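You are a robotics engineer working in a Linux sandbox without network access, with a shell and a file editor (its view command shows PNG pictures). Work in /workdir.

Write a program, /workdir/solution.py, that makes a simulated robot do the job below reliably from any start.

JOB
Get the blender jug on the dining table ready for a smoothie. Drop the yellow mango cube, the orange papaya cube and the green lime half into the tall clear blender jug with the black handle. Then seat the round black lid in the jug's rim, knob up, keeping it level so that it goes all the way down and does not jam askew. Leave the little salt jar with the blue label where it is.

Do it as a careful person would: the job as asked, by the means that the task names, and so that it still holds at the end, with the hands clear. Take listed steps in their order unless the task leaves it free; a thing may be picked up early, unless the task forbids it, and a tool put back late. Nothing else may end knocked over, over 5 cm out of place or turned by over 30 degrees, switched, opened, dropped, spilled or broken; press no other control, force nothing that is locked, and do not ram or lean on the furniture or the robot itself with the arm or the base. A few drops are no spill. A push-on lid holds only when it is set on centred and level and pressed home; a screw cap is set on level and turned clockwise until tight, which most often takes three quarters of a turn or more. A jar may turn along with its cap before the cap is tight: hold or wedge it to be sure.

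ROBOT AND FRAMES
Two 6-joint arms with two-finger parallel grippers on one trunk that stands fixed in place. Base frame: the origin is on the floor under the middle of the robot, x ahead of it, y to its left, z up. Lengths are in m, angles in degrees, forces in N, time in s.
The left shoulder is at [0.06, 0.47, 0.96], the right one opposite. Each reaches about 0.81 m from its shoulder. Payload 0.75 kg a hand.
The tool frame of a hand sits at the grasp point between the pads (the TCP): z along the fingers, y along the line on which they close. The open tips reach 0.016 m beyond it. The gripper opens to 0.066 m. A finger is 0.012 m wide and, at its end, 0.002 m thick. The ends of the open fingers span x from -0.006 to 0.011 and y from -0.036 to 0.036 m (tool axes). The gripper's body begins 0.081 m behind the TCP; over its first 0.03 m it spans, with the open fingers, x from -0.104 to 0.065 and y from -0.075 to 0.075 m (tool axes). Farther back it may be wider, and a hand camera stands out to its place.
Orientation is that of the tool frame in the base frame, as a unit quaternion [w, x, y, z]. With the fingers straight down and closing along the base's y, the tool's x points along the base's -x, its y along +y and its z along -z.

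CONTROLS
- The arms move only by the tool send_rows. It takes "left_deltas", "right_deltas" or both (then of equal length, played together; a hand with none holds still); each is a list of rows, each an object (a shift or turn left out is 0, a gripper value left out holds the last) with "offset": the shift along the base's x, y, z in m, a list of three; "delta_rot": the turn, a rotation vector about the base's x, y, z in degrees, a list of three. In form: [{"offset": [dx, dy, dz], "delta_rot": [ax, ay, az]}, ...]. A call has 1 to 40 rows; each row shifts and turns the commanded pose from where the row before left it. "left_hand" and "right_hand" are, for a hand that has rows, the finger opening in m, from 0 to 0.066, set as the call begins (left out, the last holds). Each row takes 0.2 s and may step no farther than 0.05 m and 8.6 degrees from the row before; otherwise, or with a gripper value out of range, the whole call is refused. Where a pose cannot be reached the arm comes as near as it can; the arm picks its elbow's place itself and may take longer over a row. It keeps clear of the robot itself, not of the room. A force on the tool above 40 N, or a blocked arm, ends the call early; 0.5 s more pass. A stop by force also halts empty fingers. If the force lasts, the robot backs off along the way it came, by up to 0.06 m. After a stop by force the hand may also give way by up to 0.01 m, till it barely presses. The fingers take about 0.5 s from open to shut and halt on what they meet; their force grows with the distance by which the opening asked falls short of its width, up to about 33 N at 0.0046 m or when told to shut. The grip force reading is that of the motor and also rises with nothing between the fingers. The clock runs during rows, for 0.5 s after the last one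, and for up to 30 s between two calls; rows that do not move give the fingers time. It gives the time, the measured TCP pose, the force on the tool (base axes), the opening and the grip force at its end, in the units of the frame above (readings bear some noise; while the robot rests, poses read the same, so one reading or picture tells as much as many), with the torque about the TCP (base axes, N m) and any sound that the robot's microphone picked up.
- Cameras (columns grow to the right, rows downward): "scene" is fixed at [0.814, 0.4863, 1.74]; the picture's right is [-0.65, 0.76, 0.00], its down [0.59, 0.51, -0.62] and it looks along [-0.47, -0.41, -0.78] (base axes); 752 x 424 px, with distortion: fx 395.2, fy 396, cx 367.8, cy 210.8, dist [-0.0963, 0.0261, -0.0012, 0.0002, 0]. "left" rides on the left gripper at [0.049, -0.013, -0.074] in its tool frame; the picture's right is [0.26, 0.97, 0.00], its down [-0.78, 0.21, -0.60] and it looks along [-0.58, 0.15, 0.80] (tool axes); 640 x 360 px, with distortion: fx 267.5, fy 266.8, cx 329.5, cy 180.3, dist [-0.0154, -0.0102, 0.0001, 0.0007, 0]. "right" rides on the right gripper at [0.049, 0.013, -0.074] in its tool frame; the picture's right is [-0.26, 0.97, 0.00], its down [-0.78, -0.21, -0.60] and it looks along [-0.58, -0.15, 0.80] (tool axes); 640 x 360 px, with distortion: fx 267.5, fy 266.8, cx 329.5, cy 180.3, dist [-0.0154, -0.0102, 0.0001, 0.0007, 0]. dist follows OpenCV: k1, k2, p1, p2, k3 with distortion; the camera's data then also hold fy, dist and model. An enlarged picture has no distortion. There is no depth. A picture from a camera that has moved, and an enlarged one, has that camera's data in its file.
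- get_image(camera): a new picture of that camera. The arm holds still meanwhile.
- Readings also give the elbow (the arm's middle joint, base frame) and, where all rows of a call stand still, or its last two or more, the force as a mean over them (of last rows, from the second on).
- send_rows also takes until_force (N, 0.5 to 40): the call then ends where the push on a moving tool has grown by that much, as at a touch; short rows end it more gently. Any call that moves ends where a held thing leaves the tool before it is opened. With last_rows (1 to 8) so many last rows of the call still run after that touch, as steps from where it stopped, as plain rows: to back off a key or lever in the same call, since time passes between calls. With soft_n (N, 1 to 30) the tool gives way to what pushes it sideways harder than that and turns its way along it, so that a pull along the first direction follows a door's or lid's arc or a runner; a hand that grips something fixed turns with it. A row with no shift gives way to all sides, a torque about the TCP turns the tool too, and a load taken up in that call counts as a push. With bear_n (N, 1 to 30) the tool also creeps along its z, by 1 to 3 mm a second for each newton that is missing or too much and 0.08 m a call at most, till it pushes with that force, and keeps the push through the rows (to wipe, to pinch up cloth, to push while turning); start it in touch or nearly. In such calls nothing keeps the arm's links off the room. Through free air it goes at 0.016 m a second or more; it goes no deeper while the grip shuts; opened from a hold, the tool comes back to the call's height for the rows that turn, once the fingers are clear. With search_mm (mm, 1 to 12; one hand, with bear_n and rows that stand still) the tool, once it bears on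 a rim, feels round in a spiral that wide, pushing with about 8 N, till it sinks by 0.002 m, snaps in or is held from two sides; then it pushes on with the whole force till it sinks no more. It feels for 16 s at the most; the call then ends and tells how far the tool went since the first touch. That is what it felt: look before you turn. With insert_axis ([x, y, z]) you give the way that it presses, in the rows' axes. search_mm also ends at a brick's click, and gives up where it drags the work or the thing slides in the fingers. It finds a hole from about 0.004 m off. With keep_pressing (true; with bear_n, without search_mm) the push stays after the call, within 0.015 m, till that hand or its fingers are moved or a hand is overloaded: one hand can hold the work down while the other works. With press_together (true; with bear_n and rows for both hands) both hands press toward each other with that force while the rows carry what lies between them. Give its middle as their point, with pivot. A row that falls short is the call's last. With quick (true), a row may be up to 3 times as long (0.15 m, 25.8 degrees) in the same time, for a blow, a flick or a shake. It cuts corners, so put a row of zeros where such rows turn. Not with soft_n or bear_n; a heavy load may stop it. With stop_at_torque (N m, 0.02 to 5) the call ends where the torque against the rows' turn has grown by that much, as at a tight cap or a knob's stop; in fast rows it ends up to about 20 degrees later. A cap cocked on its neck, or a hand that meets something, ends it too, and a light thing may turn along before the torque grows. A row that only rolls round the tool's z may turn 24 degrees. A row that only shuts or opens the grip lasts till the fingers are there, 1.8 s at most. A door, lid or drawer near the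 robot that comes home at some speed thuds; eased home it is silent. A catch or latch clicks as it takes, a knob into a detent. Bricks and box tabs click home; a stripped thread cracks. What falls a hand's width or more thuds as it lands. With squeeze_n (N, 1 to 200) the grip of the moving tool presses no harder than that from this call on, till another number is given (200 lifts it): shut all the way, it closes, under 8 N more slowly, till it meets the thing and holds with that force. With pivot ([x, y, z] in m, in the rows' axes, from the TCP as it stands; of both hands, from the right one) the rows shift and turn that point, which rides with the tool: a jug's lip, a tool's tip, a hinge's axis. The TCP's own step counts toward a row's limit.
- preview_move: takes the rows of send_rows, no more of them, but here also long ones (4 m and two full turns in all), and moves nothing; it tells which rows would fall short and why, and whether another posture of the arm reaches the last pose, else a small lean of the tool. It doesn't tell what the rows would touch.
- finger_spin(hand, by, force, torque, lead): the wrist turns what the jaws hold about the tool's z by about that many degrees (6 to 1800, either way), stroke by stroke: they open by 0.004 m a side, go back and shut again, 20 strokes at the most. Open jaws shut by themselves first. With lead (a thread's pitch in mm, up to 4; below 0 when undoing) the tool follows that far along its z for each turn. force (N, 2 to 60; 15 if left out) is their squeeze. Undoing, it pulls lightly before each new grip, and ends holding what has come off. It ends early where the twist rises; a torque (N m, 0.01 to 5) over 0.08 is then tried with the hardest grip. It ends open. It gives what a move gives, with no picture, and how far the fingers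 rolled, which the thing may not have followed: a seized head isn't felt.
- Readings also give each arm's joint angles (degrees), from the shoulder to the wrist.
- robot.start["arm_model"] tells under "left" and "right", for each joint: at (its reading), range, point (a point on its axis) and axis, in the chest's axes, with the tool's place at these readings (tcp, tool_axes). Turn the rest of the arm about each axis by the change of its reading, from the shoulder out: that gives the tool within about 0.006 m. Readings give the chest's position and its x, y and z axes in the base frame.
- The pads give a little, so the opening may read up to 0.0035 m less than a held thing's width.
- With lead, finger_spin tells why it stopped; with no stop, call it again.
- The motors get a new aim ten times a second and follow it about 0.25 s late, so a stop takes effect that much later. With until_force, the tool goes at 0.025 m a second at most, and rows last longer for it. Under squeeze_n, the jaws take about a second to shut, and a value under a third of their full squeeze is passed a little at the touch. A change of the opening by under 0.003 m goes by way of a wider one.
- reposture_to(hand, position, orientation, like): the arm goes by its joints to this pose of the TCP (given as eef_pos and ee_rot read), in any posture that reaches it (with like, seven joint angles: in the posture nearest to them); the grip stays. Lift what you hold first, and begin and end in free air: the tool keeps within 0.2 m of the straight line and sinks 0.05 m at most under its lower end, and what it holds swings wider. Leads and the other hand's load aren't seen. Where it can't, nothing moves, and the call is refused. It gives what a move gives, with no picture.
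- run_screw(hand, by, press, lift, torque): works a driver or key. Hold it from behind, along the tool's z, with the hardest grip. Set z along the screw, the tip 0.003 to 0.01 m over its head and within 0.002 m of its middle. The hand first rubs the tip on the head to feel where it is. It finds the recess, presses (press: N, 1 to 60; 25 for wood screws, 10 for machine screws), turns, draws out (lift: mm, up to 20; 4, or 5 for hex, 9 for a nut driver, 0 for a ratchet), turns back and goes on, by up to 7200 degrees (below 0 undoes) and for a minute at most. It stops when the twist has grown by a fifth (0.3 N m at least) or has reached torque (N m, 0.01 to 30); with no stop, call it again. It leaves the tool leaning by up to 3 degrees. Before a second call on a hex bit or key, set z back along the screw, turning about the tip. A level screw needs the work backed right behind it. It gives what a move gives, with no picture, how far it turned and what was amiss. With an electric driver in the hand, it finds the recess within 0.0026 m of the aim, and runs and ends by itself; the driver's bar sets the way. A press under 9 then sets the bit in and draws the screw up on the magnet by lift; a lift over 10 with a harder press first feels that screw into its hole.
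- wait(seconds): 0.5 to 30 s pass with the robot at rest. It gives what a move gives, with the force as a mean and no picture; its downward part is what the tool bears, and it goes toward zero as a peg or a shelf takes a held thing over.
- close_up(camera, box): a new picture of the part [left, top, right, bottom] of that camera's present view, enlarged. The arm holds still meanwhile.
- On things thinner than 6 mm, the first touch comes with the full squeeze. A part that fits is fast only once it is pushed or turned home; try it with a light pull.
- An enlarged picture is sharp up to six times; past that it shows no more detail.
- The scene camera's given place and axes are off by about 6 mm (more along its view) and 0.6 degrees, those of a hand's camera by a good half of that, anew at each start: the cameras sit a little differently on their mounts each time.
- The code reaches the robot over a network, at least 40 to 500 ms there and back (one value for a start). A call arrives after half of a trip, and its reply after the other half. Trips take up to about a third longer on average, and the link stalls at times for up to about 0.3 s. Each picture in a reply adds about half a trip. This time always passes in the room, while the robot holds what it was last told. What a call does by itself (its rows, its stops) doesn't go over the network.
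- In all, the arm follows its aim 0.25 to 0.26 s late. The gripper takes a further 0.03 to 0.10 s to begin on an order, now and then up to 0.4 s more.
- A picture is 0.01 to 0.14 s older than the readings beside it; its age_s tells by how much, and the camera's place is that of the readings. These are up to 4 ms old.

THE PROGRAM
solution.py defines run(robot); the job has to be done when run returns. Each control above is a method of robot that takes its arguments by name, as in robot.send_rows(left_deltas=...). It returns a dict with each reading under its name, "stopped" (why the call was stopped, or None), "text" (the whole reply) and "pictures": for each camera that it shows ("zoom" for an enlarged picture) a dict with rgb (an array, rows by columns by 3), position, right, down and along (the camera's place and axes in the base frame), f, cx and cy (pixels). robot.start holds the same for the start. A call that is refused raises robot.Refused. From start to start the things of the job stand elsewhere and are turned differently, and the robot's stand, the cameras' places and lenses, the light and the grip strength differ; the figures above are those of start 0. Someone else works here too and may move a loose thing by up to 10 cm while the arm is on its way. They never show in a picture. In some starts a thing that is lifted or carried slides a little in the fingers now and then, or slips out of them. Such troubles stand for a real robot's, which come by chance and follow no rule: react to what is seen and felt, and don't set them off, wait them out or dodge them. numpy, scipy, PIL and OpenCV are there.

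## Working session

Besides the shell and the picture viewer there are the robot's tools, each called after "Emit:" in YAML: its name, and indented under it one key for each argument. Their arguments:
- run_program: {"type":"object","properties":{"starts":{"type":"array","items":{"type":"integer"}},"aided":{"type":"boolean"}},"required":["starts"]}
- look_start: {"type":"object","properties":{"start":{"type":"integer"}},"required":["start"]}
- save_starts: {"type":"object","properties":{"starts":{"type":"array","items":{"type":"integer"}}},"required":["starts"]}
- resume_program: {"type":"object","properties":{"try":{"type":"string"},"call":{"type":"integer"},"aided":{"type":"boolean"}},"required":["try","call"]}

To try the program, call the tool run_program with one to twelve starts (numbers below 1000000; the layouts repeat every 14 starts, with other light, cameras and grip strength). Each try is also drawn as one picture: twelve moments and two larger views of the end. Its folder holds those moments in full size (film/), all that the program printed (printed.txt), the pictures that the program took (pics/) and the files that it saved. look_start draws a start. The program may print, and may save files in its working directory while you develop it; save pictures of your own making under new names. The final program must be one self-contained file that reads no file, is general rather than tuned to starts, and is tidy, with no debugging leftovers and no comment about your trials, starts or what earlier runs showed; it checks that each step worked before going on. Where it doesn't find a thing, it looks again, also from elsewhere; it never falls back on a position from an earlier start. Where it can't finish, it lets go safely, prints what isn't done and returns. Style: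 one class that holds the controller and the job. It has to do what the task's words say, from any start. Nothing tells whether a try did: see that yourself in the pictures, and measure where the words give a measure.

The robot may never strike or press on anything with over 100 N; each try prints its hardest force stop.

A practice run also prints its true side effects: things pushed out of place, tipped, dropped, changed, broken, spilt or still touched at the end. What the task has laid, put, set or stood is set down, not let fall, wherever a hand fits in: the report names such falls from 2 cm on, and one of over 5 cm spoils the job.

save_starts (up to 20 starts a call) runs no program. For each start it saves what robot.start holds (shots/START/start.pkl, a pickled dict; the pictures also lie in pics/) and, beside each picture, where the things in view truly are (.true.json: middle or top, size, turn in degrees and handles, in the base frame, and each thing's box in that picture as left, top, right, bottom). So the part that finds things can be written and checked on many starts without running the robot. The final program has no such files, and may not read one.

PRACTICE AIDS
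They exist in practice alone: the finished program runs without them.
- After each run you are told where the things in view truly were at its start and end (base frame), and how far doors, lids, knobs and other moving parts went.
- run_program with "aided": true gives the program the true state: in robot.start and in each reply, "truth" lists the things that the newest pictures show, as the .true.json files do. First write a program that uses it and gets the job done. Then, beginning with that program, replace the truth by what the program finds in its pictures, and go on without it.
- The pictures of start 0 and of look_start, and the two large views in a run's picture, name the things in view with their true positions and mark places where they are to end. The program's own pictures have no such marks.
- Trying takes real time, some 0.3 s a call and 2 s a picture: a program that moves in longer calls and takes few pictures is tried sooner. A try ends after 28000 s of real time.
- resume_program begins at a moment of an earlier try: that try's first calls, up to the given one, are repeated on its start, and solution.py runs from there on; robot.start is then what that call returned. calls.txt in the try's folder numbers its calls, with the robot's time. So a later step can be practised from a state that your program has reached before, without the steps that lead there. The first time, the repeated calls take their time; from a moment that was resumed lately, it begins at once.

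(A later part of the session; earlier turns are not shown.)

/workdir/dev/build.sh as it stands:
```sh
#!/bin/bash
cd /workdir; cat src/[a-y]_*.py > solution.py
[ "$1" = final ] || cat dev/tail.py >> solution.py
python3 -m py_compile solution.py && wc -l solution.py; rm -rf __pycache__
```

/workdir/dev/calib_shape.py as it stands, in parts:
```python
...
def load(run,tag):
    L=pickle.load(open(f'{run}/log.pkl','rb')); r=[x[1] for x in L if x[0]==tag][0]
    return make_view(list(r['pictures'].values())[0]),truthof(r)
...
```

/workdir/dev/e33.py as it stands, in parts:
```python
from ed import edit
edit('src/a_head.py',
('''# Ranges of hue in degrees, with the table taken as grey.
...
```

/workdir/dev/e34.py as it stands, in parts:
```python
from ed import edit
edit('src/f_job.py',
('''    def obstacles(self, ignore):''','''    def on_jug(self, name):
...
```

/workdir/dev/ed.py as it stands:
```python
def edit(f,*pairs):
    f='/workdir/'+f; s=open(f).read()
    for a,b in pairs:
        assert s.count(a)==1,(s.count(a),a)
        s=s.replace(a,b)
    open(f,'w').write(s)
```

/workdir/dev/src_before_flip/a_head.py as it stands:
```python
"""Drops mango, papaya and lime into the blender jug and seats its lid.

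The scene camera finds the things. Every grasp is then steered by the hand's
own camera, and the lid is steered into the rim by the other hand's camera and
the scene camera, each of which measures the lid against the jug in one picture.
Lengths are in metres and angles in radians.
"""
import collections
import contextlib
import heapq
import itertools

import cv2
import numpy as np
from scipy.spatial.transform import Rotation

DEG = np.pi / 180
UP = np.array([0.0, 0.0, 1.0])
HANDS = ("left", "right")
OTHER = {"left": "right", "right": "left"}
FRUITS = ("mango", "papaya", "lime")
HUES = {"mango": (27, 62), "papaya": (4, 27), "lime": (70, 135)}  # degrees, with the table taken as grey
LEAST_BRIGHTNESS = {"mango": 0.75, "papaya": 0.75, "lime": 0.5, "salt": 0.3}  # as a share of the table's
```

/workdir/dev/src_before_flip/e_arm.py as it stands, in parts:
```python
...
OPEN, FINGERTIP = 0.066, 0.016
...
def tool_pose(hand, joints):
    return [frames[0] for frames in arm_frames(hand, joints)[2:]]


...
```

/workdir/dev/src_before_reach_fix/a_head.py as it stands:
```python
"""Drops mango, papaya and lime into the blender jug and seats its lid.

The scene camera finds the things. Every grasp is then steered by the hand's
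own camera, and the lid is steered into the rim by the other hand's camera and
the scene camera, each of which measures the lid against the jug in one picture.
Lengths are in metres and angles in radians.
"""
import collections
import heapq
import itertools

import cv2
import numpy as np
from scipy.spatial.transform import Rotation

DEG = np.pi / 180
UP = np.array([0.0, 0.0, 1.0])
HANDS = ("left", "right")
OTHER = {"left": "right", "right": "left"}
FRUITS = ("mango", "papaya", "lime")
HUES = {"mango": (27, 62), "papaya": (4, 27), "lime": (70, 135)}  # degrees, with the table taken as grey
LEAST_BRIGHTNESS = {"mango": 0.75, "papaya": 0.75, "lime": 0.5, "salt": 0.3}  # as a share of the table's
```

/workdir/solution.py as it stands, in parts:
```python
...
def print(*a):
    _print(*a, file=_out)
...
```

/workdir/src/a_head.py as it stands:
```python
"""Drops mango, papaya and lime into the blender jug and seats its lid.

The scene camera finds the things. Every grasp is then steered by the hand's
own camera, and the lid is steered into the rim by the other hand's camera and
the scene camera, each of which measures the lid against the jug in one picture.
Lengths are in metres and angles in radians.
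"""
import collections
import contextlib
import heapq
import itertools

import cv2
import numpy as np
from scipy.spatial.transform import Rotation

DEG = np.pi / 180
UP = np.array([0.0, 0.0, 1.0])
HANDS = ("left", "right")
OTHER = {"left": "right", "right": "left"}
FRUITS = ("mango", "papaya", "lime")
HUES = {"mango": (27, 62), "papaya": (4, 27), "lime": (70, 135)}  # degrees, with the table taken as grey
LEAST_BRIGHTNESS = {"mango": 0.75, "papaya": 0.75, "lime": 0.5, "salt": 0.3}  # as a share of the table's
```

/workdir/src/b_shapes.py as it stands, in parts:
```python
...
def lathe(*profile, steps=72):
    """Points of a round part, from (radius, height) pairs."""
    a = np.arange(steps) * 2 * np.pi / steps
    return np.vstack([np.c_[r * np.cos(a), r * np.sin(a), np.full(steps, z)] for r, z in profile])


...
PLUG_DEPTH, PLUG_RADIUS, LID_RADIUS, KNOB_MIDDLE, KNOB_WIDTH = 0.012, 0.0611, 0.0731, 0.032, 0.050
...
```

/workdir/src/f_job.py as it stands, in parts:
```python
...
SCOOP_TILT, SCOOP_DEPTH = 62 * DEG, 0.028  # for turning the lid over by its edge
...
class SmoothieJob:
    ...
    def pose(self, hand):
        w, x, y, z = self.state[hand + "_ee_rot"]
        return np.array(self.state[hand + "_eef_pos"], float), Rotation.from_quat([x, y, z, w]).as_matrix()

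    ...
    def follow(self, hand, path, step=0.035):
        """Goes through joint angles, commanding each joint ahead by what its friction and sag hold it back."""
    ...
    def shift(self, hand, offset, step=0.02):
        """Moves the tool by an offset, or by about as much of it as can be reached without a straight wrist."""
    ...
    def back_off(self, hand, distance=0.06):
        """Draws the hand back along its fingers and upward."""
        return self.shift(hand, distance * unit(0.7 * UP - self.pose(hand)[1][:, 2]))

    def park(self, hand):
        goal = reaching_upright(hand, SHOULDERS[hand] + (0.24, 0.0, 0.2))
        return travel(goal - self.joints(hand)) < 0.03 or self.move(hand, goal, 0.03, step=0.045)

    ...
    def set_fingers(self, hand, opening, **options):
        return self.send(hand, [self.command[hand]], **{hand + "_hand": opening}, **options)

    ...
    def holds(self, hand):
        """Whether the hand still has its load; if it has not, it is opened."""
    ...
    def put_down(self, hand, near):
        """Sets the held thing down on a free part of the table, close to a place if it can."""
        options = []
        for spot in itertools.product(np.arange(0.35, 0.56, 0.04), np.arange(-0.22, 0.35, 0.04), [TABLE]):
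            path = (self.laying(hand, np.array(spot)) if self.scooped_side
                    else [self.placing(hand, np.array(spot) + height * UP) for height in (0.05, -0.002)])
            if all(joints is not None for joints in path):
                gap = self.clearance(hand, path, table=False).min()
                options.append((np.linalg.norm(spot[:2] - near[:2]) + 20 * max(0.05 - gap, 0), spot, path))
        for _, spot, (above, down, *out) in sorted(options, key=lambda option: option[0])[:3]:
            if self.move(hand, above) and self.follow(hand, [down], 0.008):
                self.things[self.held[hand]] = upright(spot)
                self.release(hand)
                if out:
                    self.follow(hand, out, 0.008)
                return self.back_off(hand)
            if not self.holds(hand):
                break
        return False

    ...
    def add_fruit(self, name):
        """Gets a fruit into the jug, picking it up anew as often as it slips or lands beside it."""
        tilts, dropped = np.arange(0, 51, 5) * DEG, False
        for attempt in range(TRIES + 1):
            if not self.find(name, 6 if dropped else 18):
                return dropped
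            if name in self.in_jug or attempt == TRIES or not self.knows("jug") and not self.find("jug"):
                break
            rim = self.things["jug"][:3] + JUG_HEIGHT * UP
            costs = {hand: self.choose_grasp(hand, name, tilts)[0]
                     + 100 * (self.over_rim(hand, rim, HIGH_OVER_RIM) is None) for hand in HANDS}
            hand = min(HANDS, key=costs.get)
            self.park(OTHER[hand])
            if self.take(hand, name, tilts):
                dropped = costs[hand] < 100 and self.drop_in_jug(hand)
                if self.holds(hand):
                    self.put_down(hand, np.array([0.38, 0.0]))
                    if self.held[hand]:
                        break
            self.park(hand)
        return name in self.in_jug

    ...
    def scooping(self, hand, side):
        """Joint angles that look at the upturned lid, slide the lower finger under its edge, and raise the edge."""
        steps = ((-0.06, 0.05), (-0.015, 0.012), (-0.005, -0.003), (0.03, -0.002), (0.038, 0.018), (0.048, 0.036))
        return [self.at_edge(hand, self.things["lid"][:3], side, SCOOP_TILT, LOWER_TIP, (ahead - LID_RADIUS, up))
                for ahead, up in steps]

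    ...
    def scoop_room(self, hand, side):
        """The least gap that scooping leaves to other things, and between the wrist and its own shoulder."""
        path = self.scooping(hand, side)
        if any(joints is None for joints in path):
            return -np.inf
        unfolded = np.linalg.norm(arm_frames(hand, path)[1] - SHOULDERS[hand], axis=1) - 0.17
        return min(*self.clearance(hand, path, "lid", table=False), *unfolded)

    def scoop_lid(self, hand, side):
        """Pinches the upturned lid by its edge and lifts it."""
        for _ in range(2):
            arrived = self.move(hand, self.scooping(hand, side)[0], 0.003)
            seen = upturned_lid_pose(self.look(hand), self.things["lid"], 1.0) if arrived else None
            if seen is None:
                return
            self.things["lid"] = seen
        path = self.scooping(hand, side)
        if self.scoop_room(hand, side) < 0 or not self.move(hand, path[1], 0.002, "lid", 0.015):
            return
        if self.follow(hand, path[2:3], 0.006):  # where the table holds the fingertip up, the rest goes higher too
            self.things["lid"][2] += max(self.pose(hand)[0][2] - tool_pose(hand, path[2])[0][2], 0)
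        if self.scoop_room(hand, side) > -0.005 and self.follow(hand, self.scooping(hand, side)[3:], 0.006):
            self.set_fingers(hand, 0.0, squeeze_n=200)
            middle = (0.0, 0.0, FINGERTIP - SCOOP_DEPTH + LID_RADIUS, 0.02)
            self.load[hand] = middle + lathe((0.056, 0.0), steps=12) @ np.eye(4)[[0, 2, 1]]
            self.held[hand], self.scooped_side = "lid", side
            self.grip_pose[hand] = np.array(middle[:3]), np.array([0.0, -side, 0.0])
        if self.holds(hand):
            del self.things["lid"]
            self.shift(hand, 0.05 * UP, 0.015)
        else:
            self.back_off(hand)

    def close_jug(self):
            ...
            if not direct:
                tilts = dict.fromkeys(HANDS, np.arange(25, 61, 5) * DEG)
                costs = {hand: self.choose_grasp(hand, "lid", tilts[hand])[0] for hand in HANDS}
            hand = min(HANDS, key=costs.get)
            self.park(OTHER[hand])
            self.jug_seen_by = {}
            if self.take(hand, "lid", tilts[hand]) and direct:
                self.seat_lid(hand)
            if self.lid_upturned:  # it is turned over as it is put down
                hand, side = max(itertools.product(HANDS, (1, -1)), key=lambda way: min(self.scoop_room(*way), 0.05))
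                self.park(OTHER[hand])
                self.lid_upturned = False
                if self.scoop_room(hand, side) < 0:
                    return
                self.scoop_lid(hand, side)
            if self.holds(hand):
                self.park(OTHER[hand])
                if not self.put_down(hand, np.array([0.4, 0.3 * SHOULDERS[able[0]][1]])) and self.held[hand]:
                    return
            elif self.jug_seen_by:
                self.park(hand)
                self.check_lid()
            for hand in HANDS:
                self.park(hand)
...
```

Emit:
run_program:
  starts: [3,4,8,11,10,9,13]
  aided: true

```text
start 3: the program ran to its end; ended at 138 s after 81 calls; force stops 0; side effects: none; picture: runs/033_start3/film.png
truly, at the start (base frame, m): mango chunk middle [0.452, 0.163, 0.831], turned 110.0 degrees; blender jug middle [0.528, -0.008, 0.923], turned 129.0 degrees; papaya chunk middle [0.557, 0.324, 0.831], turned 177.0 degrees; lime half middle [0.37, 0.401, 0.833], turned -126.0 degrees; blender lid middle [0.488, -0.231, 0.839], turned -95.0 degrees
truly, at the end (base frame, m): mango chunk middle [0.452, 0.163, 0.831], turned 110.0 degrees; blender jug middle [0.528, -0.008, 0.923], turned 129.0 degrees; papaya chunk middle [0.557, 0.324, 0.831], turned 177.0 degrees; lime half middle [0.37, 0.401, 0.833], turned -126.0 degrees; blender lid middle [0.544, -0.025, 1.032], turned -134.0 degrees
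!! INJECTED slip
!! short 0.090 lid now [0.272, -0.123, 0.839] 0
[ 36 t 62.1] measure_lid None TRUE (-271.9 -95.3 -193.5) tilt 0 | l None 0.91/223 0.50/66 | s None 0.50/66 0.52/65
The lid is seated.
pictures 36 calls 81 time 138.0

start 4: the program ran to its end; ended at 271 s after 121 calls; force stops 0; side effects: none; picture: runs/033_start4/film.png
truly, at the start (base frame, m): mango chunk middle [0.367, 0.245, 0.831], turned -83.0 degrees; blender jug middle [0.459, 0.043, 0.923], turned 94.0 degrees; papaya chunk middle [0.618, 0.351, 0.831], turned 164.0 degrees; lime half middle [0.349, 0.414, 0.833], turned -69.0 degrees; blender lid middle [0.421, -0.262, 0.839], turned -4.0 degrees
truly, at the end (base frame, m): mango chunk middle [0.367, 0.245, 0.831], turned -83.0 degrees; blender jug middle [0.462, 0.045, 0.923], turned 97.0 degrees; papaya chunk middle [0.618, 0.351, 0.831], turned 164.0 degrees; lime half middle [0.349, 0.414, 0.833], turned -69.0 degrees; blender lid middle [0.464, 0.022, 1.032], turned 124.0 degrees
!! INJECTED slip
!! short 0.090 lid now [0.387, -0.101, 0.839] 180
[ 40 t 74.2] measure_lid None TRUE (-73.3 -118.7 -193.5) tilt 180 | l None 0.96/236 0.53/70 | s None 0.53/70 0.61/76
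[ 45 t 88.9] take lid FAILED
[ 54 t117.0] scoop_lid !! r side 1 held lid width 0.0245 joints (47.3 5.4 131.1 3.3 -16.4 86.4)
[ 60 t144.0] regain_posture !! r calls 1 joints (41.9 -17.7 140.4 3.0 14.8 -92.6) cmd (42.1 -19.1 139.4 3.8 15.3 -93.1) None
[ 60 t144.0] put_down -> False
[ 73 t173.4] look_closely r lid NOT SEEN 0.59 67
[ 83 t202.9] look_closely r lid NOT SEEN 0.64 63
The lid is seated.
pictures 49 calls 121 time 270.9

start 8: the program ran to its end; ended at 247 s after 125 calls; force stops 1, the hardest at 40 N; side effects: none; picture: runs/033_start8/film.png
truly, at the start (base frame, m): mango chunk middle [0.336, 0.22, 0.831], turned 102.0 degrees; blender jug middle [0.483, 0.059, 0.923], turned 1.0 degrees; papaya chunk middle [0.539, 0.313, 0.831], turned 140.0 degrees; lime half middle [0.318, 0.39, 0.833], turned -172.0 degrees; blender lid middle [0.452, -0.208, 0.839], turned -102.0 degrees
truly, at the end (base frame, m): mango chunk middle [0.336, 0.22, 0.831], turned 102.0 degrees; blender jug middle [0.487, 0.067, 0.923], turned -4.0 degrees; papaya chunk middle [0.539, 0.313, 0.831], turned 140.0 degrees; lime half middle [0.318, 0.39, 0.833], turned -172.0 degrees; blender lid middle [0.46, 0.069, 1.032], turned 90.0 degrees
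!! INJECTED slip
!! short 0.083 lid now [0.386, -0.051, 0.839] 180
[ 39 t 69.7] measure_lid None TRUE (-71.7 -109.6 -193.5) tilt 180 | l None 0.90/220 0.38/58 | s None 0.38/58 0.66/82
[ 45 t 83.2] take lid FAILED
   !! call 52 STOPPED stopped in row 7 (right hand): the force on the tool passed its limit at 40 N (the readings are from after t
[ 53 t103.2] scoop_lid !! r side 1 held None width 0.0659 joints (51.8 7.9 141.1 0.3 -31.7 90.3)
[ 57 t115.1] regain_posture !! r calls 1 joints (47.3 -12.2 131.4 2.2 15.9 -3.5) cmd (47.4 -13.9 130.6 1.0 15.9 -2.1) None
[ 61 t119.0] take lid FAILED
[ 71 t144.1] scoop_lid !! r side 1 held lid width 0.024 joints (51.9 11.3 124.2 -0.1 -15.4 89.9)
[ 77 t171.3] put_down -> True
The lid is seated.
pictures 48 calls 125 time 247.2

start 11: the program ran to its end; ended at 252 s after 110 calls; force stops 0; side effects: none; picture: runs/033_start11/film.png
truly, at the start (base frame, m): mango chunk middle [0.375, 0.174, 0.831], turned 102.0 degrees; blender jug middle [0.469, -0.005, 0.923], turned -55.0 degrees; papaya chunk middle [0.514, 0.169, 0.831], turned -136.0 degrees; lime half middle [0.363, 0.365, 0.833], turned -21.0 degrees; blender lid middle [0.469, -0.246, 0.839], turned -97.0 degrees
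truly, at the end (base frame, m): mango chunk middle [0.375, 0.174, 0.831], turned 102.0 degrees; blender jug middle [0.469, -0.006, 0.923], turned -55.0 degrees; papaya chunk middle [0.514, 0.169, 0.831], turned -136.0 degrees; lime half middle [0.363, 0.365, 0.833], turned -21.0 degrees; blender lid middle [0.453, 0.016, 1.032], turned -120.0 degrees
!! INJECTED slip
!! short 0.088 lid now [0.368, -0.116, 0.839] 180
[ 35 t 67.6] measure_lid None TRUE (-86.5 -131.7 -193.5) tilt 180 | l None 0.86/210 0.47/62 | s None 0.47/62 0.60/75
[ 40 t 82.0] take lid FAILED
[ 43 t 99.8] regain_posture !! l calls 1 joints (-61.9 4.4 103.6 -3.5 14.4 93.9) cmd (-61.9 2.3 102.4 -2.5 15.0 92.7) None
[ 56 t127.7] scoop_lid !! l side 1 held lid width 0.0243 joints (-62.2 35.4 88.1 0.8 -5.0 89.3)
[ 65 t156.7] put_down -> True
The lid is seated.
pictures 42 calls 110 time 251.7

start 10: the program ran to its end; ended at 212 s after 106 calls; force stops 0; side effects: none; picture: runs/033_start10/film.png
truly, at the start (base frame, m): mango chunk middle [0.403, 0.243, 0.831], turned -27.0 degrees; blender jug middle [0.566, 0.046, 0.923], turned -5.0 degrees; papaya chunk middle [0.49, 0.255, 0.831], turned -48.0 degrees; lime half middle [0.318, 0.364, 0.833], turned -7.0 degrees; blender lid middle [0.359, -0.081, 0.839], turned 101.0 degrees
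truly, at the end (base frame, m): mango chunk middle [0.403, 0.243, 0.831], turned -27.0 degrees; blender jug middle [0.566, 0.046, 0.923], turned -5.0 degrees; papaya chunk middle [0.49, 0.255, 0.831], turned -48.0 degrees; lime half middle [0.318, 0.364, 0.833], turned -7.0 degrees; blender lid middle [0.541, 0.047, 1.032], turned -66.0 degrees
!! INJECTED slip
!! short 0.083 lid now [0.434, -0.062, 0.839] 180
[ 37 t 58.2] measure_lid None TRUE (-106.8 -110.2 -193.5) tilt 180 | l None 0.86/210 0.67/89 | s None 0.67/89 0.53/66
[ 42 t 71.5] take lid FAILED
[ 54 t105.2] scoop_lid !! r side 1 held lid width 0.0244 joints (49.3 13.1 117.5 3.9 -12.5 86.1)
[ 56 t110.0] regain_posture !! r calls 1 joints (53.6 -30.9 132.1 -3.3 14.9 33.1) cmd (53.3 -32.2 130.9 -3.5 15.1 33.0) None
[ 62 t135.3] put_down -> True
The lid is seated.
pictures 42 calls 106 time 211.6

start 9: the program ran to its end; ended at 141 s after 59 calls; force stops 0; side effects: none; picture: runs/033_start9/film.png
truly, at the start (base frame, m): mango chunk middle [0.355, 0.192, 0.831], turned -60.0 degrees; blender jug middle [0.438, 0.029, 0.923], turned 101.0 degrees; papaya chunk middle [0.597, 0.153, 0.831], turned -128.0 degrees; lime half middle [0.4, 0.362, 0.833], turned 145.0 degrees; blender lid middle [0.452, -0.251, 0.839], turned 136.0 degrees
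truly, at the end (base frame, m): mango chunk middle [0.355, 0.192, 0.831], turned -60.0 degrees; blender jug middle [0.439, 0.038, 0.923], turned 90.0 degrees; papaya chunk middle [0.597, 0.153, 0.831], turned -128.0 degrees; lime half middle [0.4, 0.362, 0.833], turned 145.0 degrees; blender lid middle [0.338, -0.198, 0.839], turned 130.0 degrees
!! INJECTED slip
!! short 0.089 lid now [0.341, -0.091, 0.839] 180
[ 33 t 52.5] measure_lid None TRUE (-101.8 -95.2 -193.5) tilt 180 | l None 0.93/228 0.33/42 | s None 0.33/42 0.54/67
[ 38 t 67.0] take lid FAILED
[ 41 t 84.6] regain_posture !! l calls 1 joints (-63.4 -2.8 111.1 -0.1 15.3 89.4) cmd (-63.4 -4.7 110.2 -0.9 15.4 90.3) None
[ 51 t107.9] scoop_lid !! l side 1 held lid width 0.0248 joints (-63.2 25.4 100.0 -2.1 -6.2 92.0)
[ 51 t107.9] move l ok=False calls 0 at (331.7 -66.8 933.8) err (-101.7 -345.6 -4.2)
[ 51 t107.9] move l ok=False calls 0 at (331.7 -66.8 933.8) err (-141.0 -344.2 -4.2)
[ 51 t107.9] move l ok=False calls 0 at (331.7 -66.8 933.8) err (-142.3 -306.8 -4.2)
[ 51 t107.9] put_down -> False
[ 51 t107.9] move l ok=False calls 0 at (331.7 -66.8 933.8) err (-101.7 -345.6 -4.2)
[ 58 t133.8] put_down -> True
Not done: the lid is not seated.
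pictures 21 calls 59 time 140.8

start 13: the program ran to its end; ended at 194 s after 92 calls; force stops 0; side effects: none; picture: runs/033_start13/film.png
truly, at the start (base frame, m): mango chunk middle [0.37, 0.374, 0.831], turned -138.0 degrees; blender jug middle [0.616, 0.07, 0.923], turned -39.0 degrees; papaya chunk middle [0.636, 0.36, 0.831], turned -100.0 degrees; lime half middle [0.295, 0.409, 0.833], turned -143.0 degrees; blender lid middle [0.382, -0.204, 0.839], turned -30.0 degrees
truly, at the end (base frame, m): mango chunk middle [0.37, 0.374, 0.831], turned -138.0 degrees; blender jug middle [0.617, 0.07, 0.923], turned -39.0 degrees; papaya chunk middle [0.636, 0.36, 0.831], turned -100.0 degrees; lime half middle [0.295, 0.409, 0.833], turned -143.0 degrees; blender lid middle [0.471, 0.229, 0.839], turned 7.0 degrees
[ 28 t 49.8] grip lid -> False width 0.066
[ 28 t 49.8] take lid FAILED
[ 46 t 91.5] put_down -> True
[ 50 t105.3] regain_posture !! l calls 1 joints (-44.8 -12.7 137.2 -2.9 12.6 2.6) cmd (-45.0 -14.2 136.6 -1.6 12.4 1.2) None
!! INJECTED slip
!! short 0.091 lid now [0.471, 0.229, 0.839] 180
[ 86 t171.7] measure_lid None TRUE (-126.3 143.1 -193.5) tilt 180 | r None 0.95/233 0.43/73 | s None 0.43/73 0.48/60
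[ 91 t186.2] take lid FAILED
Not done: the lid is not seated.
pictures 34 calls 92 time 193.9
```

```bash
cd /workdir/dev; python3 - <<'EOF'
from ed import edit
edit('src/f_job.py',
('''        if self.holds(hand):
            del self.things["lid"]
            self.shift(hand, 0.05 * UP, 0.015)
        else:
            self.back_off(hand)
''','''        if self.holds(hand):
            del self.things["lid"]
        self.back_off(hand, 0.08)
'''),
('''            if self.lid_upturned:  # it is turned over as it is put down
                hand, side = max(itertools.product(HANDS, (1, -1)), key=lambda way: min(self.scoop_room(*way), 0.05))
                self.park(OTHER[hand])
                self.lid_upturned = False
                if self.scoop_room(hand, side) < 0:
                    return
                self.scoop_lid(hand, side)
''','''            if self.lid_upturned:  # scooped up, it is turned over as it is put down
                hand, side = max(itertools.product(HANDS, (1, -1)), key=lambda way: min(self.scoop_room(*way), 0.05))
                if self.scoop_room(hand, side) < 0:
                    print("The lid lies on its knob where neither hand can turn it over.")
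                    return
                self.park(OTHER[hand])
                self.scoop_lid(hand, side)
'''),
('''        """Pinches the upturned lid by its edge and lifts it."""
''','''        """Pinches the upturned lid by its edge and lifts it."""
        self.lid_upturned = False
'''),
('''        """Sets the held thing down on a free part of the table, close to a place if it can."""
''','''        """Sets the held thing down, right way up, on a free part of the table, close to a place if it can."""
'''))
edit('src/a_head.py',
('''the scene camera, each of which measures the lid against the jug in one picture.
''','''the scene camera, each of which measures the lid against the jug in one picture.
What slips is sought and picked up again; a lid that lands on its knob is turned over.
'''))
EOF
grep -n "def at_edge" -A 110 ../src/f_job.py | sed -n 1,105p; ./build.sh; echo "FAULTS='E'" >> ../solution.py; cat faults.py >> ../solution.py
```

```text
794:    def at_edge(self, hand, foot, side, tilt, point, offset):
795-        """Joint angles with one finger over the other that bring a point of the tool to an offset from a lid's foot.
796-
797-        The point is given toward the lower finger and along the fingers, the offset ahead and up.
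798-        """
799-        azimuth = bearing(hand, foot)
800-        axes = tool_axes(azimuth, tilt) @ turn(side * 90 * DEG * UP)
801-        goal = foot + offset[0] * level_direction(azimuth) + offset[1] * UP
802-        return reaching(hand, goal - axes @ (0.0, -side * point[0], point[1]), axes)
803-
804-    def scooping(self, hand, side):
805-        """Joint angles that look at the upturned lid, slide the lower finger under its edge, and raise the edge."""
806-        steps = ((-0.06, 0.05), (-0.015, 0.012), (-0.005, -0.003), (0.03, -0.002), (0.038, 0.018), (0.048, 0.036))
807-        return [self.at_edge(hand, self.things["lid"][:3], side, SCOOP_TILT, LOWER_TIP, (ahead - LID_RADIUS, up))
808-                for ahead, up in steps]
809-
810-    def laying(self, hand, foot):
811-        """Joint angles that roll the scooped lid over, set its far edge down, and draw the open hand from under it."""
812-        far_edge = (PLUG_DEPTH, FINGERTIP - SCOOP_DEPTH + LID_RADIUS + PLUG_RADIUS)
813-        steps = ((SCOOP_TILT, far_edge, (PLUG_RADIUS, 0.05)), (SCOOP_TILT, far_edge, (PLUG_RADIUS, 0.0)),
814-                 (SCOOP_TILT, LOWER_TIP, (-0.055, 0.01)), (42 * DEG, LOWER_TIP, (-0.095, 0.01)))
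815-        return [self.at_edge(hand, foot, -self.scooped_side, *step) for step in steps]
816-
817-    def scoop_room(self, hand, side):
818-        """The least gap that scooping leaves to other things, and between the wrist and its own shoulder."""
819-        path = self.scooping(hand, side)
820-        if any(joints is None for joints in path):
821-            return -np.inf
822-        unfolded = np.linalg.norm(arm_frames(hand, path)[1] - SHOULDERS[hand], axis=1) - 0.17
823-        return min(*self.clearance(hand, path, "lid", table=False), *unfolded)
824-
825-    def scoop_lid(self, hand, side):
826-        """Pinches the upturned lid by its edge and lifts it."""
827-        self.lid_upturned = False
828-        for _ in range(2):
829-            arrived = self.move(hand, self.scooping(hand, side)[0], 0.003)
830-            seen = upturned_lid_pose(self.look(hand), self.things["lid"], 1.0) if arrived else None
831-            if seen is None:
832-                return
833-            self.things["lid"] = seen
834-        path = self.scooping(hand, side)
835-        if self.scoop_room(hand, side) < 0 or not self.move(hand, path[1], 0.002, "lid", 0.015):
836-            return
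837-        if self.follow(hand, path[2:3], 0.006):  # where the table holds the fingertip up, the rest goes higher too
838-            self.things["lid"][2] += max(self.pose(hand)[0][2] - tool_pose(hand, path[2])[0][2], 0)
839-        if self.scoop_room(hand, side) > -0.005 and self.follow(hand, self.scooping(hand, side)[3:], 0.006):
840-            self.set_fingers(hand, 0.0, squeeze_n=200)
841-            middle = (0.0, 0.0, FINGERTIP - SCOOP_DEPTH + LID_RADIUS, 0.02)
842-            self.load[hand] = middle + lathe((0.056, 0.0), steps=12) @ np.eye(4)[[0, 2, 1]]
843-            self.held[hand], self.scooped_side = "lid", side
844-            self.grip_pose[hand] = np.array(middle[:3]), np.array([0.0, -side, 0.0])
845-        if self.holds(hand):
846-            del self.things["lid"]
847-        self.back_off(hand, 0.08)
848-
849-    def close_jug(self):
850-        """Gets the lid seated, by way of a place on the table where the hand that reaches the jug can take it."""
851-        for _ in range(TRIES + 3):
852-            if self.lid_seated or not (self.find("jug") and (self.knows("lid") or self.find("lid"))):
853-                return
854-            tilts = {hand: self.seating_tilts(hand) for hand in HANDS}
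855-            able = [hand for hand in HANDS if len(tilts[hand])]
856-            if not able:
857-                return
858-            costs = {hand: self.choose_grasp(hand, "lid", tilts[hand])[0] for hand in HANDS}
859-            direct = min(costs.values()) < np.inf
860-            if not direct:
861-                tilts = dict.fromkeys(HANDS, np.arange(25, 61, 5) * DEG)
862-                costs = {hand: self.choose_grasp(hand, "lid", tilts[hand])[0] for hand in HANDS}
863-            hand = min(HANDS, key=costs.get)
864-            self.park(OTHER[hand])
865-            self.jug_seen_by = {}
866-            if self.take(hand, "lid", tilts[hand]) and direct:
867-                self.seat_lid(hand)
868-            if self.lid_upturned:  # scooped up, it is turned over as it is put down
869-                hand, side = max(itertools.product(HANDS, (1, -1)), key=lambda way: min(self.scoop_room(*way), 0.05))
870-                if self.scoop_room(hand, side) < 0:
871-                    print("The lid lies on its knob where neither hand can turn it over.")
872-                    return
873-                self.park(OTHER[hand])
874-                self.scoop_lid(hand, side)
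875-            if self.holds(hand):
876-                self.park(OTHER[hand])
877-                if not self.put_down(hand, np.array([0.4, 0.3 * SHOULDERS[able[0]][1]])) and self.held[hand]:
878-                    return
879-            elif self.jug_seen_by:
880-                self.park(hand)
881-                self.check_lid()
882-            for hand in HANDS:
883-                self.park(hand)
884-
885-    # ------------------------------------------------------------ all of it
886-
887-    def finish(self):
888-        """Sets down whatever is still held and takes both hands clear."""
889-        for hand in HANDS:
890-            if self.holds(hand):
891-                self.put_down(hand, self.pose(hand)[0])
892-            self.park(hand)
893-
894-    def run(self):
895-        added = []
896-        try:
897-            for hand in HANDS:
898-                self.look(hand, self.robot.start["pictures"][hand])
1584 solution.py
```

Emit:
run_program:
  starts: [9,1,2,12,0,7]
  aided: true

```text
start 9: the program ran to its end; ended at 220 s after 113 calls; force stops 0; side effects: none; picture: runs/034_start9/film.png
truly, at the start (base frame, m): mango chunk middle [0.355, 0.192, 0.831], turned -60.0 degrees; blender jug middle [0.438, 0.029, 0.923], turned 101.0 degrees; papaya chunk middle [0.597, 0.153, 0.831], turned -128.0 degrees; lime half middle [0.4, 0.362, 0.833], turned 145.0 degrees; blender lid middle [0.452, -0.251, 0.839], turned 136.0 degrees
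truly, at the end (base frame, m): mango chunk middle [0.355, 0.192, 0.831], turned -60.0 degrees; blender jug middle [0.438, 0.028, 0.923], turned 101.0 degrees; papaya chunk middle [0.597, 0.153, 0.831], turned -128.0 degrees; lime half middle [0.4, 0.362, 0.833], turned 145.0 degrees; blender lid middle [0.443, 0.004, 1.032], turned 174.0 degrees
!! INJECTED slip
!! short 0.091 lid now [0.237, -0.18, 0.84] 0
[ 35 t 56.6] measure_lid None TRUE (-205.8 -184.2 -192.5) tilt 0 | l None 0.93/228 0.33/43 | s None 0.33/43 0.42/53
   !! call 50 STOPPED stopped in row 1 (left hand): the held thing left the tool; the commanded pose is now the measured one
[ 52 t 94.7] grip lid -> False width 0.0659
[ 52 t 94.7] take lid FAILED
   !! call 67 STOPPED stopped in row 1 (left hand): the held thing left the tool; the commanded pose is now the measured one
[ 69 t133.7] grip lid -> False width 0.0657
[ 69 t133.7] take lid FAILED
The lid is seated.
pictures 46 calls 113 time 219.9

start 1: the program ran to its end; ended at 163 s after 83 calls; force stops 0; side effects: none; picture: runs/034_start1/film.png
truly, at the start (base frame, m): mango chunk middle [0.431, 0.205, 0.831], turned 87.0 degrees; blender jug middle [0.434, 0.058, 0.923], turned -176.0 degrees; papaya chunk middle [0.509, 0.204, 0.831], turned -169.0 degrees; lime half middle [0.389, 0.386, 0.833], turned -8.0 degrees; blender lid middle [0.428, -0.214, 0.839], turned -120.0 degrees
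truly, at the end (base frame, m): mango chunk middle [0.431, 0.205, 0.831], turned 87.0 degrees; blender jug middle [0.434, 0.058, 0.923], turned -177.0 degrees; papaya chunk middle [0.509, 0.204, 0.831], turned -169.0 degrees; lime half middle [0.389, 0.386, 0.833], turned -8.0 degrees; blender lid middle [0.457, 0.059, 1.032], turned -54.0 degrees
!! INJECTED slip
!! short 0.082 lid now [0.36, -0.217, 0.839] 0
[ 35 t 69.4] measure_lid None TRUE (-99.3 -276.3 -193.5) tilt 0 | l None 0.90/220 0.46/60 | s None 0.46/60 0.66/82
The lid is seated.
pictures 38 calls 83 time 162.4

start 2: the program ran to its end; ended at 206 s after 104 calls; force stops 0; side effects: none; picture: runs/034_start2/film.png
truly, at the start (base frame, m): mango chunk middle [0.402, 0.282, 0.831], turned 124.0 degrees; blender jug middle [0.469, 0.075, 0.923], turned 159.0 degrees; papaya chunk middle [0.498, 0.241, 0.831], turned -53.0 degrees; lime half middle [0.376, 0.42, 0.833], turned 57.0 degrees; blender lid middle [0.43, -0.185, 0.839], turned 106.0 degrees
truly, at the end (base frame, m): mango chunk middle [0.402, 0.282, 0.831], turned 124.0 degrees; blender jug middle [0.469, 0.075, 0.923], turned 159.0 degrees; papaya chunk middle [0.498, 0.241, 0.831], turned -53.0 degrees; lime half middle [0.376, 0.42, 0.833], turned 57.0 degrees; blender lid middle [0.492, 0.063, 1.032], turned -70.0 degrees
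!! INJECTED slip
!! short 0.081 lid now [0.43, -0.054, 0.839] 180
[ 33 t 56.5] measure_lid None TRUE (-62.6 -119.9 -193.5) tilt 180 | l None 0.91/222 0.47/62 | s None 0.47/62 0.56/70
[ 39 t 71.0] take lid FAILED
[ 49 t 96.7] scoop_lid !! r side 1 held lid width 0.0243 joints (47.1 4.2 126.9 4.2 -12.7 85.9)
[ 51 t101.6] regain_posture !! r calls 1 joints (46.1 -30.8 133.9 -3.2 14.5 33.4) cmd (46.1 -32.2 133.0 -4.4 14.5 34.7) None
[ 59 t129.6] put_down -> True
The lid is seated.
pictures 40 calls 104 time 206.2

start 12: the program ran to its end; ended at 257 s after 120 calls; force stops 0; side effects: none; picture: runs/034_start12/film.png
truly, at the start (base frame, m): mango chunk middle [0.411, 0.274, 0.831], turned -39.0 degrees; blender jug middle [0.432, 0.076, 0.923], turned -178.0 degrees; papaya chunk middle [0.56, 0.244, 0.831], turned -168.0 degrees; lime half middle [0.41, 0.397, 0.833], turned -14.0 degrees; blender lid middle [0.412, -0.133, 0.839], turned 121.0 degrees
truly, at the end (base frame, m): mango chunk middle [0.411, 0.274, 0.831], turned -39.0 degrees; blender jug middle [0.433, 0.077, 0.923], turned -178.0 degrees; papaya chunk middle [0.56, 0.244, 0.831], turned -168.0 degrees; lime half middle [0.41, 0.397, 0.833], turned -14.0 degrees; blender lid middle [0.457, 0.078, 1.032], turned 180.0 degrees
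!! INJECTED slip
!! short 0.081 lid now [0.361, -0.023, 0.839] 180
[ 35 t 61.6] measure_lid None TRUE (-96.3 -99.9 -193.5) tilt 180 | l None 0.93/229 0.52/68 | s None 0.52/68 0.48/61
[ 40 t 75.2] take lid FAILED
   !! call 51 STOPPED stopped in row 12 (right hand): the held thing left the tool; the commanded pose is now the measured one
[ 51 t106.9] scoop_lid !! r side 1 held lid width 0.0001 joints (53.6 0.5 129.8 1.6 -12.3 88.0)
[ 58 t123.3] regain_posture !! r calls 1 joints (46.5 -10.6 135.7 5.2 11.8 -7.8) cmd (46.6 -12.4 135.0 6.1 11.7 -8.8) None
[ 62 t127.4] take lid FAILED
[ 72 t158.0] scoop_lid !! r side 1 held lid width 0.0245 joints (53.6 -2.9 134.7 1.6 -13.9 88.8)
[ 78 t183.4] put_down -> True
The lid is seated.
pictures 45 calls 120 time 256.6

start 0: the program ran to its end; ended at 136 s after 84 calls; force stops 0; side effects: mango chunk is still touched; picture: runs/034_start0/film.png
truly, at the start (base frame, m): mango chunk middle [0.358, 0.138, 0.831], turned 4.0 degrees; blender jug middle [0.504, 0.065, 0.923], turned 151.0 degrees; papaya chunk middle [0.594, 0.301, 0.831], turned 77.0 degrees; lime half middle [0.313, 0.333, 0.833], turned 150.0 degrees; blender lid middle [0.39, -0.173, 0.839], turned -135.0 degrees
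truly, at the end (base frame, m): mango chunk middle [0.19, 0.09, 0.83], turned -180.0 degrees; blender jug middle [0.504, 0.065, 0.923], turned 151.0 degrees; papaya chunk middle [0.594, 0.301, 0.831], turned 77.0 degrees; lime half middle [0.313, 0.333, 0.833], turned 150.0 degrees; blender lid middle [0.527, 0.052, 1.032], turned -12.0 degrees
!! INJECTED slip
!! short 0.089 lid now [0.346, 0.16, 0.877] 45
[ 34 t 51.7] measure_lid None TRUE (-160.1 116.3 -193.5) tilt 0 | r None 0.93/227 0.52/74 | s None 0.52/74 0.47/59
The lid is seated.
pictures 37 calls 84 time 136.1

start 7: the program ran to its end; ended at 158 s after 88 calls; force stops 0; side effects: none; picture: runs/034_start7/film.png
truly, at the start (base frame, m): mango chunk middle [0.387, 0.042, 0.831], turned -136.0 degrees; blender jug middle [0.595, -0.005, 0.923], turned 98.0 degrees; papaya chunk middle [0.606, 0.314, 0.831], turned -27.0 degrees; lime half middle [0.295, 0.272, 0.833], turned -129.0 degrees; blender lid middle [0.406, -0.207, 0.839], turned 79.0 degrees
truly, at the end (base frame, m): mango chunk middle [0.387, 0.042, 0.831], turned -136.0 degrees; blender jug middle [0.595, -0.005, 0.923], turned 98.0 degrees; papaya chunk middle [0.606, 0.314, 0.831], turned -27.0 degrees; lime half middle [0.295, 0.272, 0.833], turned -129.0 degrees; blender lid middle [0.599, -0.028, 1.032], turned 95.0 degrees
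!! INJECTED slip
!! short 0.084 lid now [0.353, -0.221, 0.839] 0
[ 32 t 55.5] measure_lid None TRUE (-245.5 -190.9 -193.5) tilt 0 | l None 0.89/170 0.56/66 | s None 0.56/66 0.45/56
The lid is seated.
pictures 39 calls 88 time 157.6
```

```bash
cd /workdir/dev; python3 - <<'EOF'
from ed import edit
edit('src/f_job.py',
('''        if self.follow(hand, path[2:3], 0.006):  # where the table holds the fingertip up, the rest goes higher too
            self.things["lid"][2] += max(self.pose(hand)[0][2] - tool_pose(hand, path[2])[0][2], 0)
        if self.scoop_room(hand, side) > -0.005 and self.follow(hand, self.scooping(hand, side)[3:], 0.006):
            self.set_fingers(hand, 0.0, squeeze_n=200)
            middle = (0.0, 0.0, FINGERTIP - SCOOP_DEPTH + LID_RADIUS, 0.02)
            self.load[hand] = middle + lathe((0.056, 0.0), steps=12) @ np.eye(4)[[0, 2, 1]]
            self.held[hand], self.scooped_side = "lid", side
            self.grip_pose[hand] = np.array(middle[:3]), np.array([0.0, -side, 0.0])
''','''        lowered = self.follow(hand, path[2:3], 0.006)
        held_up_by_table = max(self.pose(hand)[0][2] - tool_pose(hand, path[2])[0][2], 0)
        self.things["lid"][2] += held_up_by_table
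        if lowered and self.scoop_room(hand, side) > -0.005 and self.follow(hand, self.scooping(hand, side)[3:], 0.006):
            self.set_fingers(hand, 0.0, squeeze_n=200)
            middle = FINGERTIP - SCOOP_DEPTH + LID_RADIUS
            self.load[hand] = np.array([(x, 0.0, middle + z, 0.02) for x, z, _ in lathe((0.056, 0.0), steps=12)])
            self.held[hand], self.scooped_side = "lid", side
'''))
EOF
grep -n "grip_pose\|load_pose" ../src/f_job.py; rm -rf src_flip_done; cp -r ../src src_flip_done; ./build.sh
```

```text
28:        self.grip_pose = {}  # where a held thing's foot and its axis lie in the tool frame
261:        self.grip_pose[hand] = (foot - position) @ axes, UP @ axes
284:    def load_pose(self, hand):
287:        return position + axes @ self.grip_pose[hand][0], axes @ self.grip_pose[hand][1]
291:        axes = turn(levelling * np.cross(self.load_pose(hand)[1], UP)) @ self.pose(hand)[1]
293:            position = foot - axes @ self.grip_pose[hand][0]
296:        return reaching(hand, foot - axes @ self.grip_pose[hand][0], axes)
371:                pose = upright(self.load_pose(hand)[0])
716:        foot, axis = self.load_pose(hand)
720:            self.grip_pose[hand] = self.grip_pose[hand][0], turn([*measured[3:], 0]) @ UP @ self.pose(hand)[1]
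1584 solution.py
```

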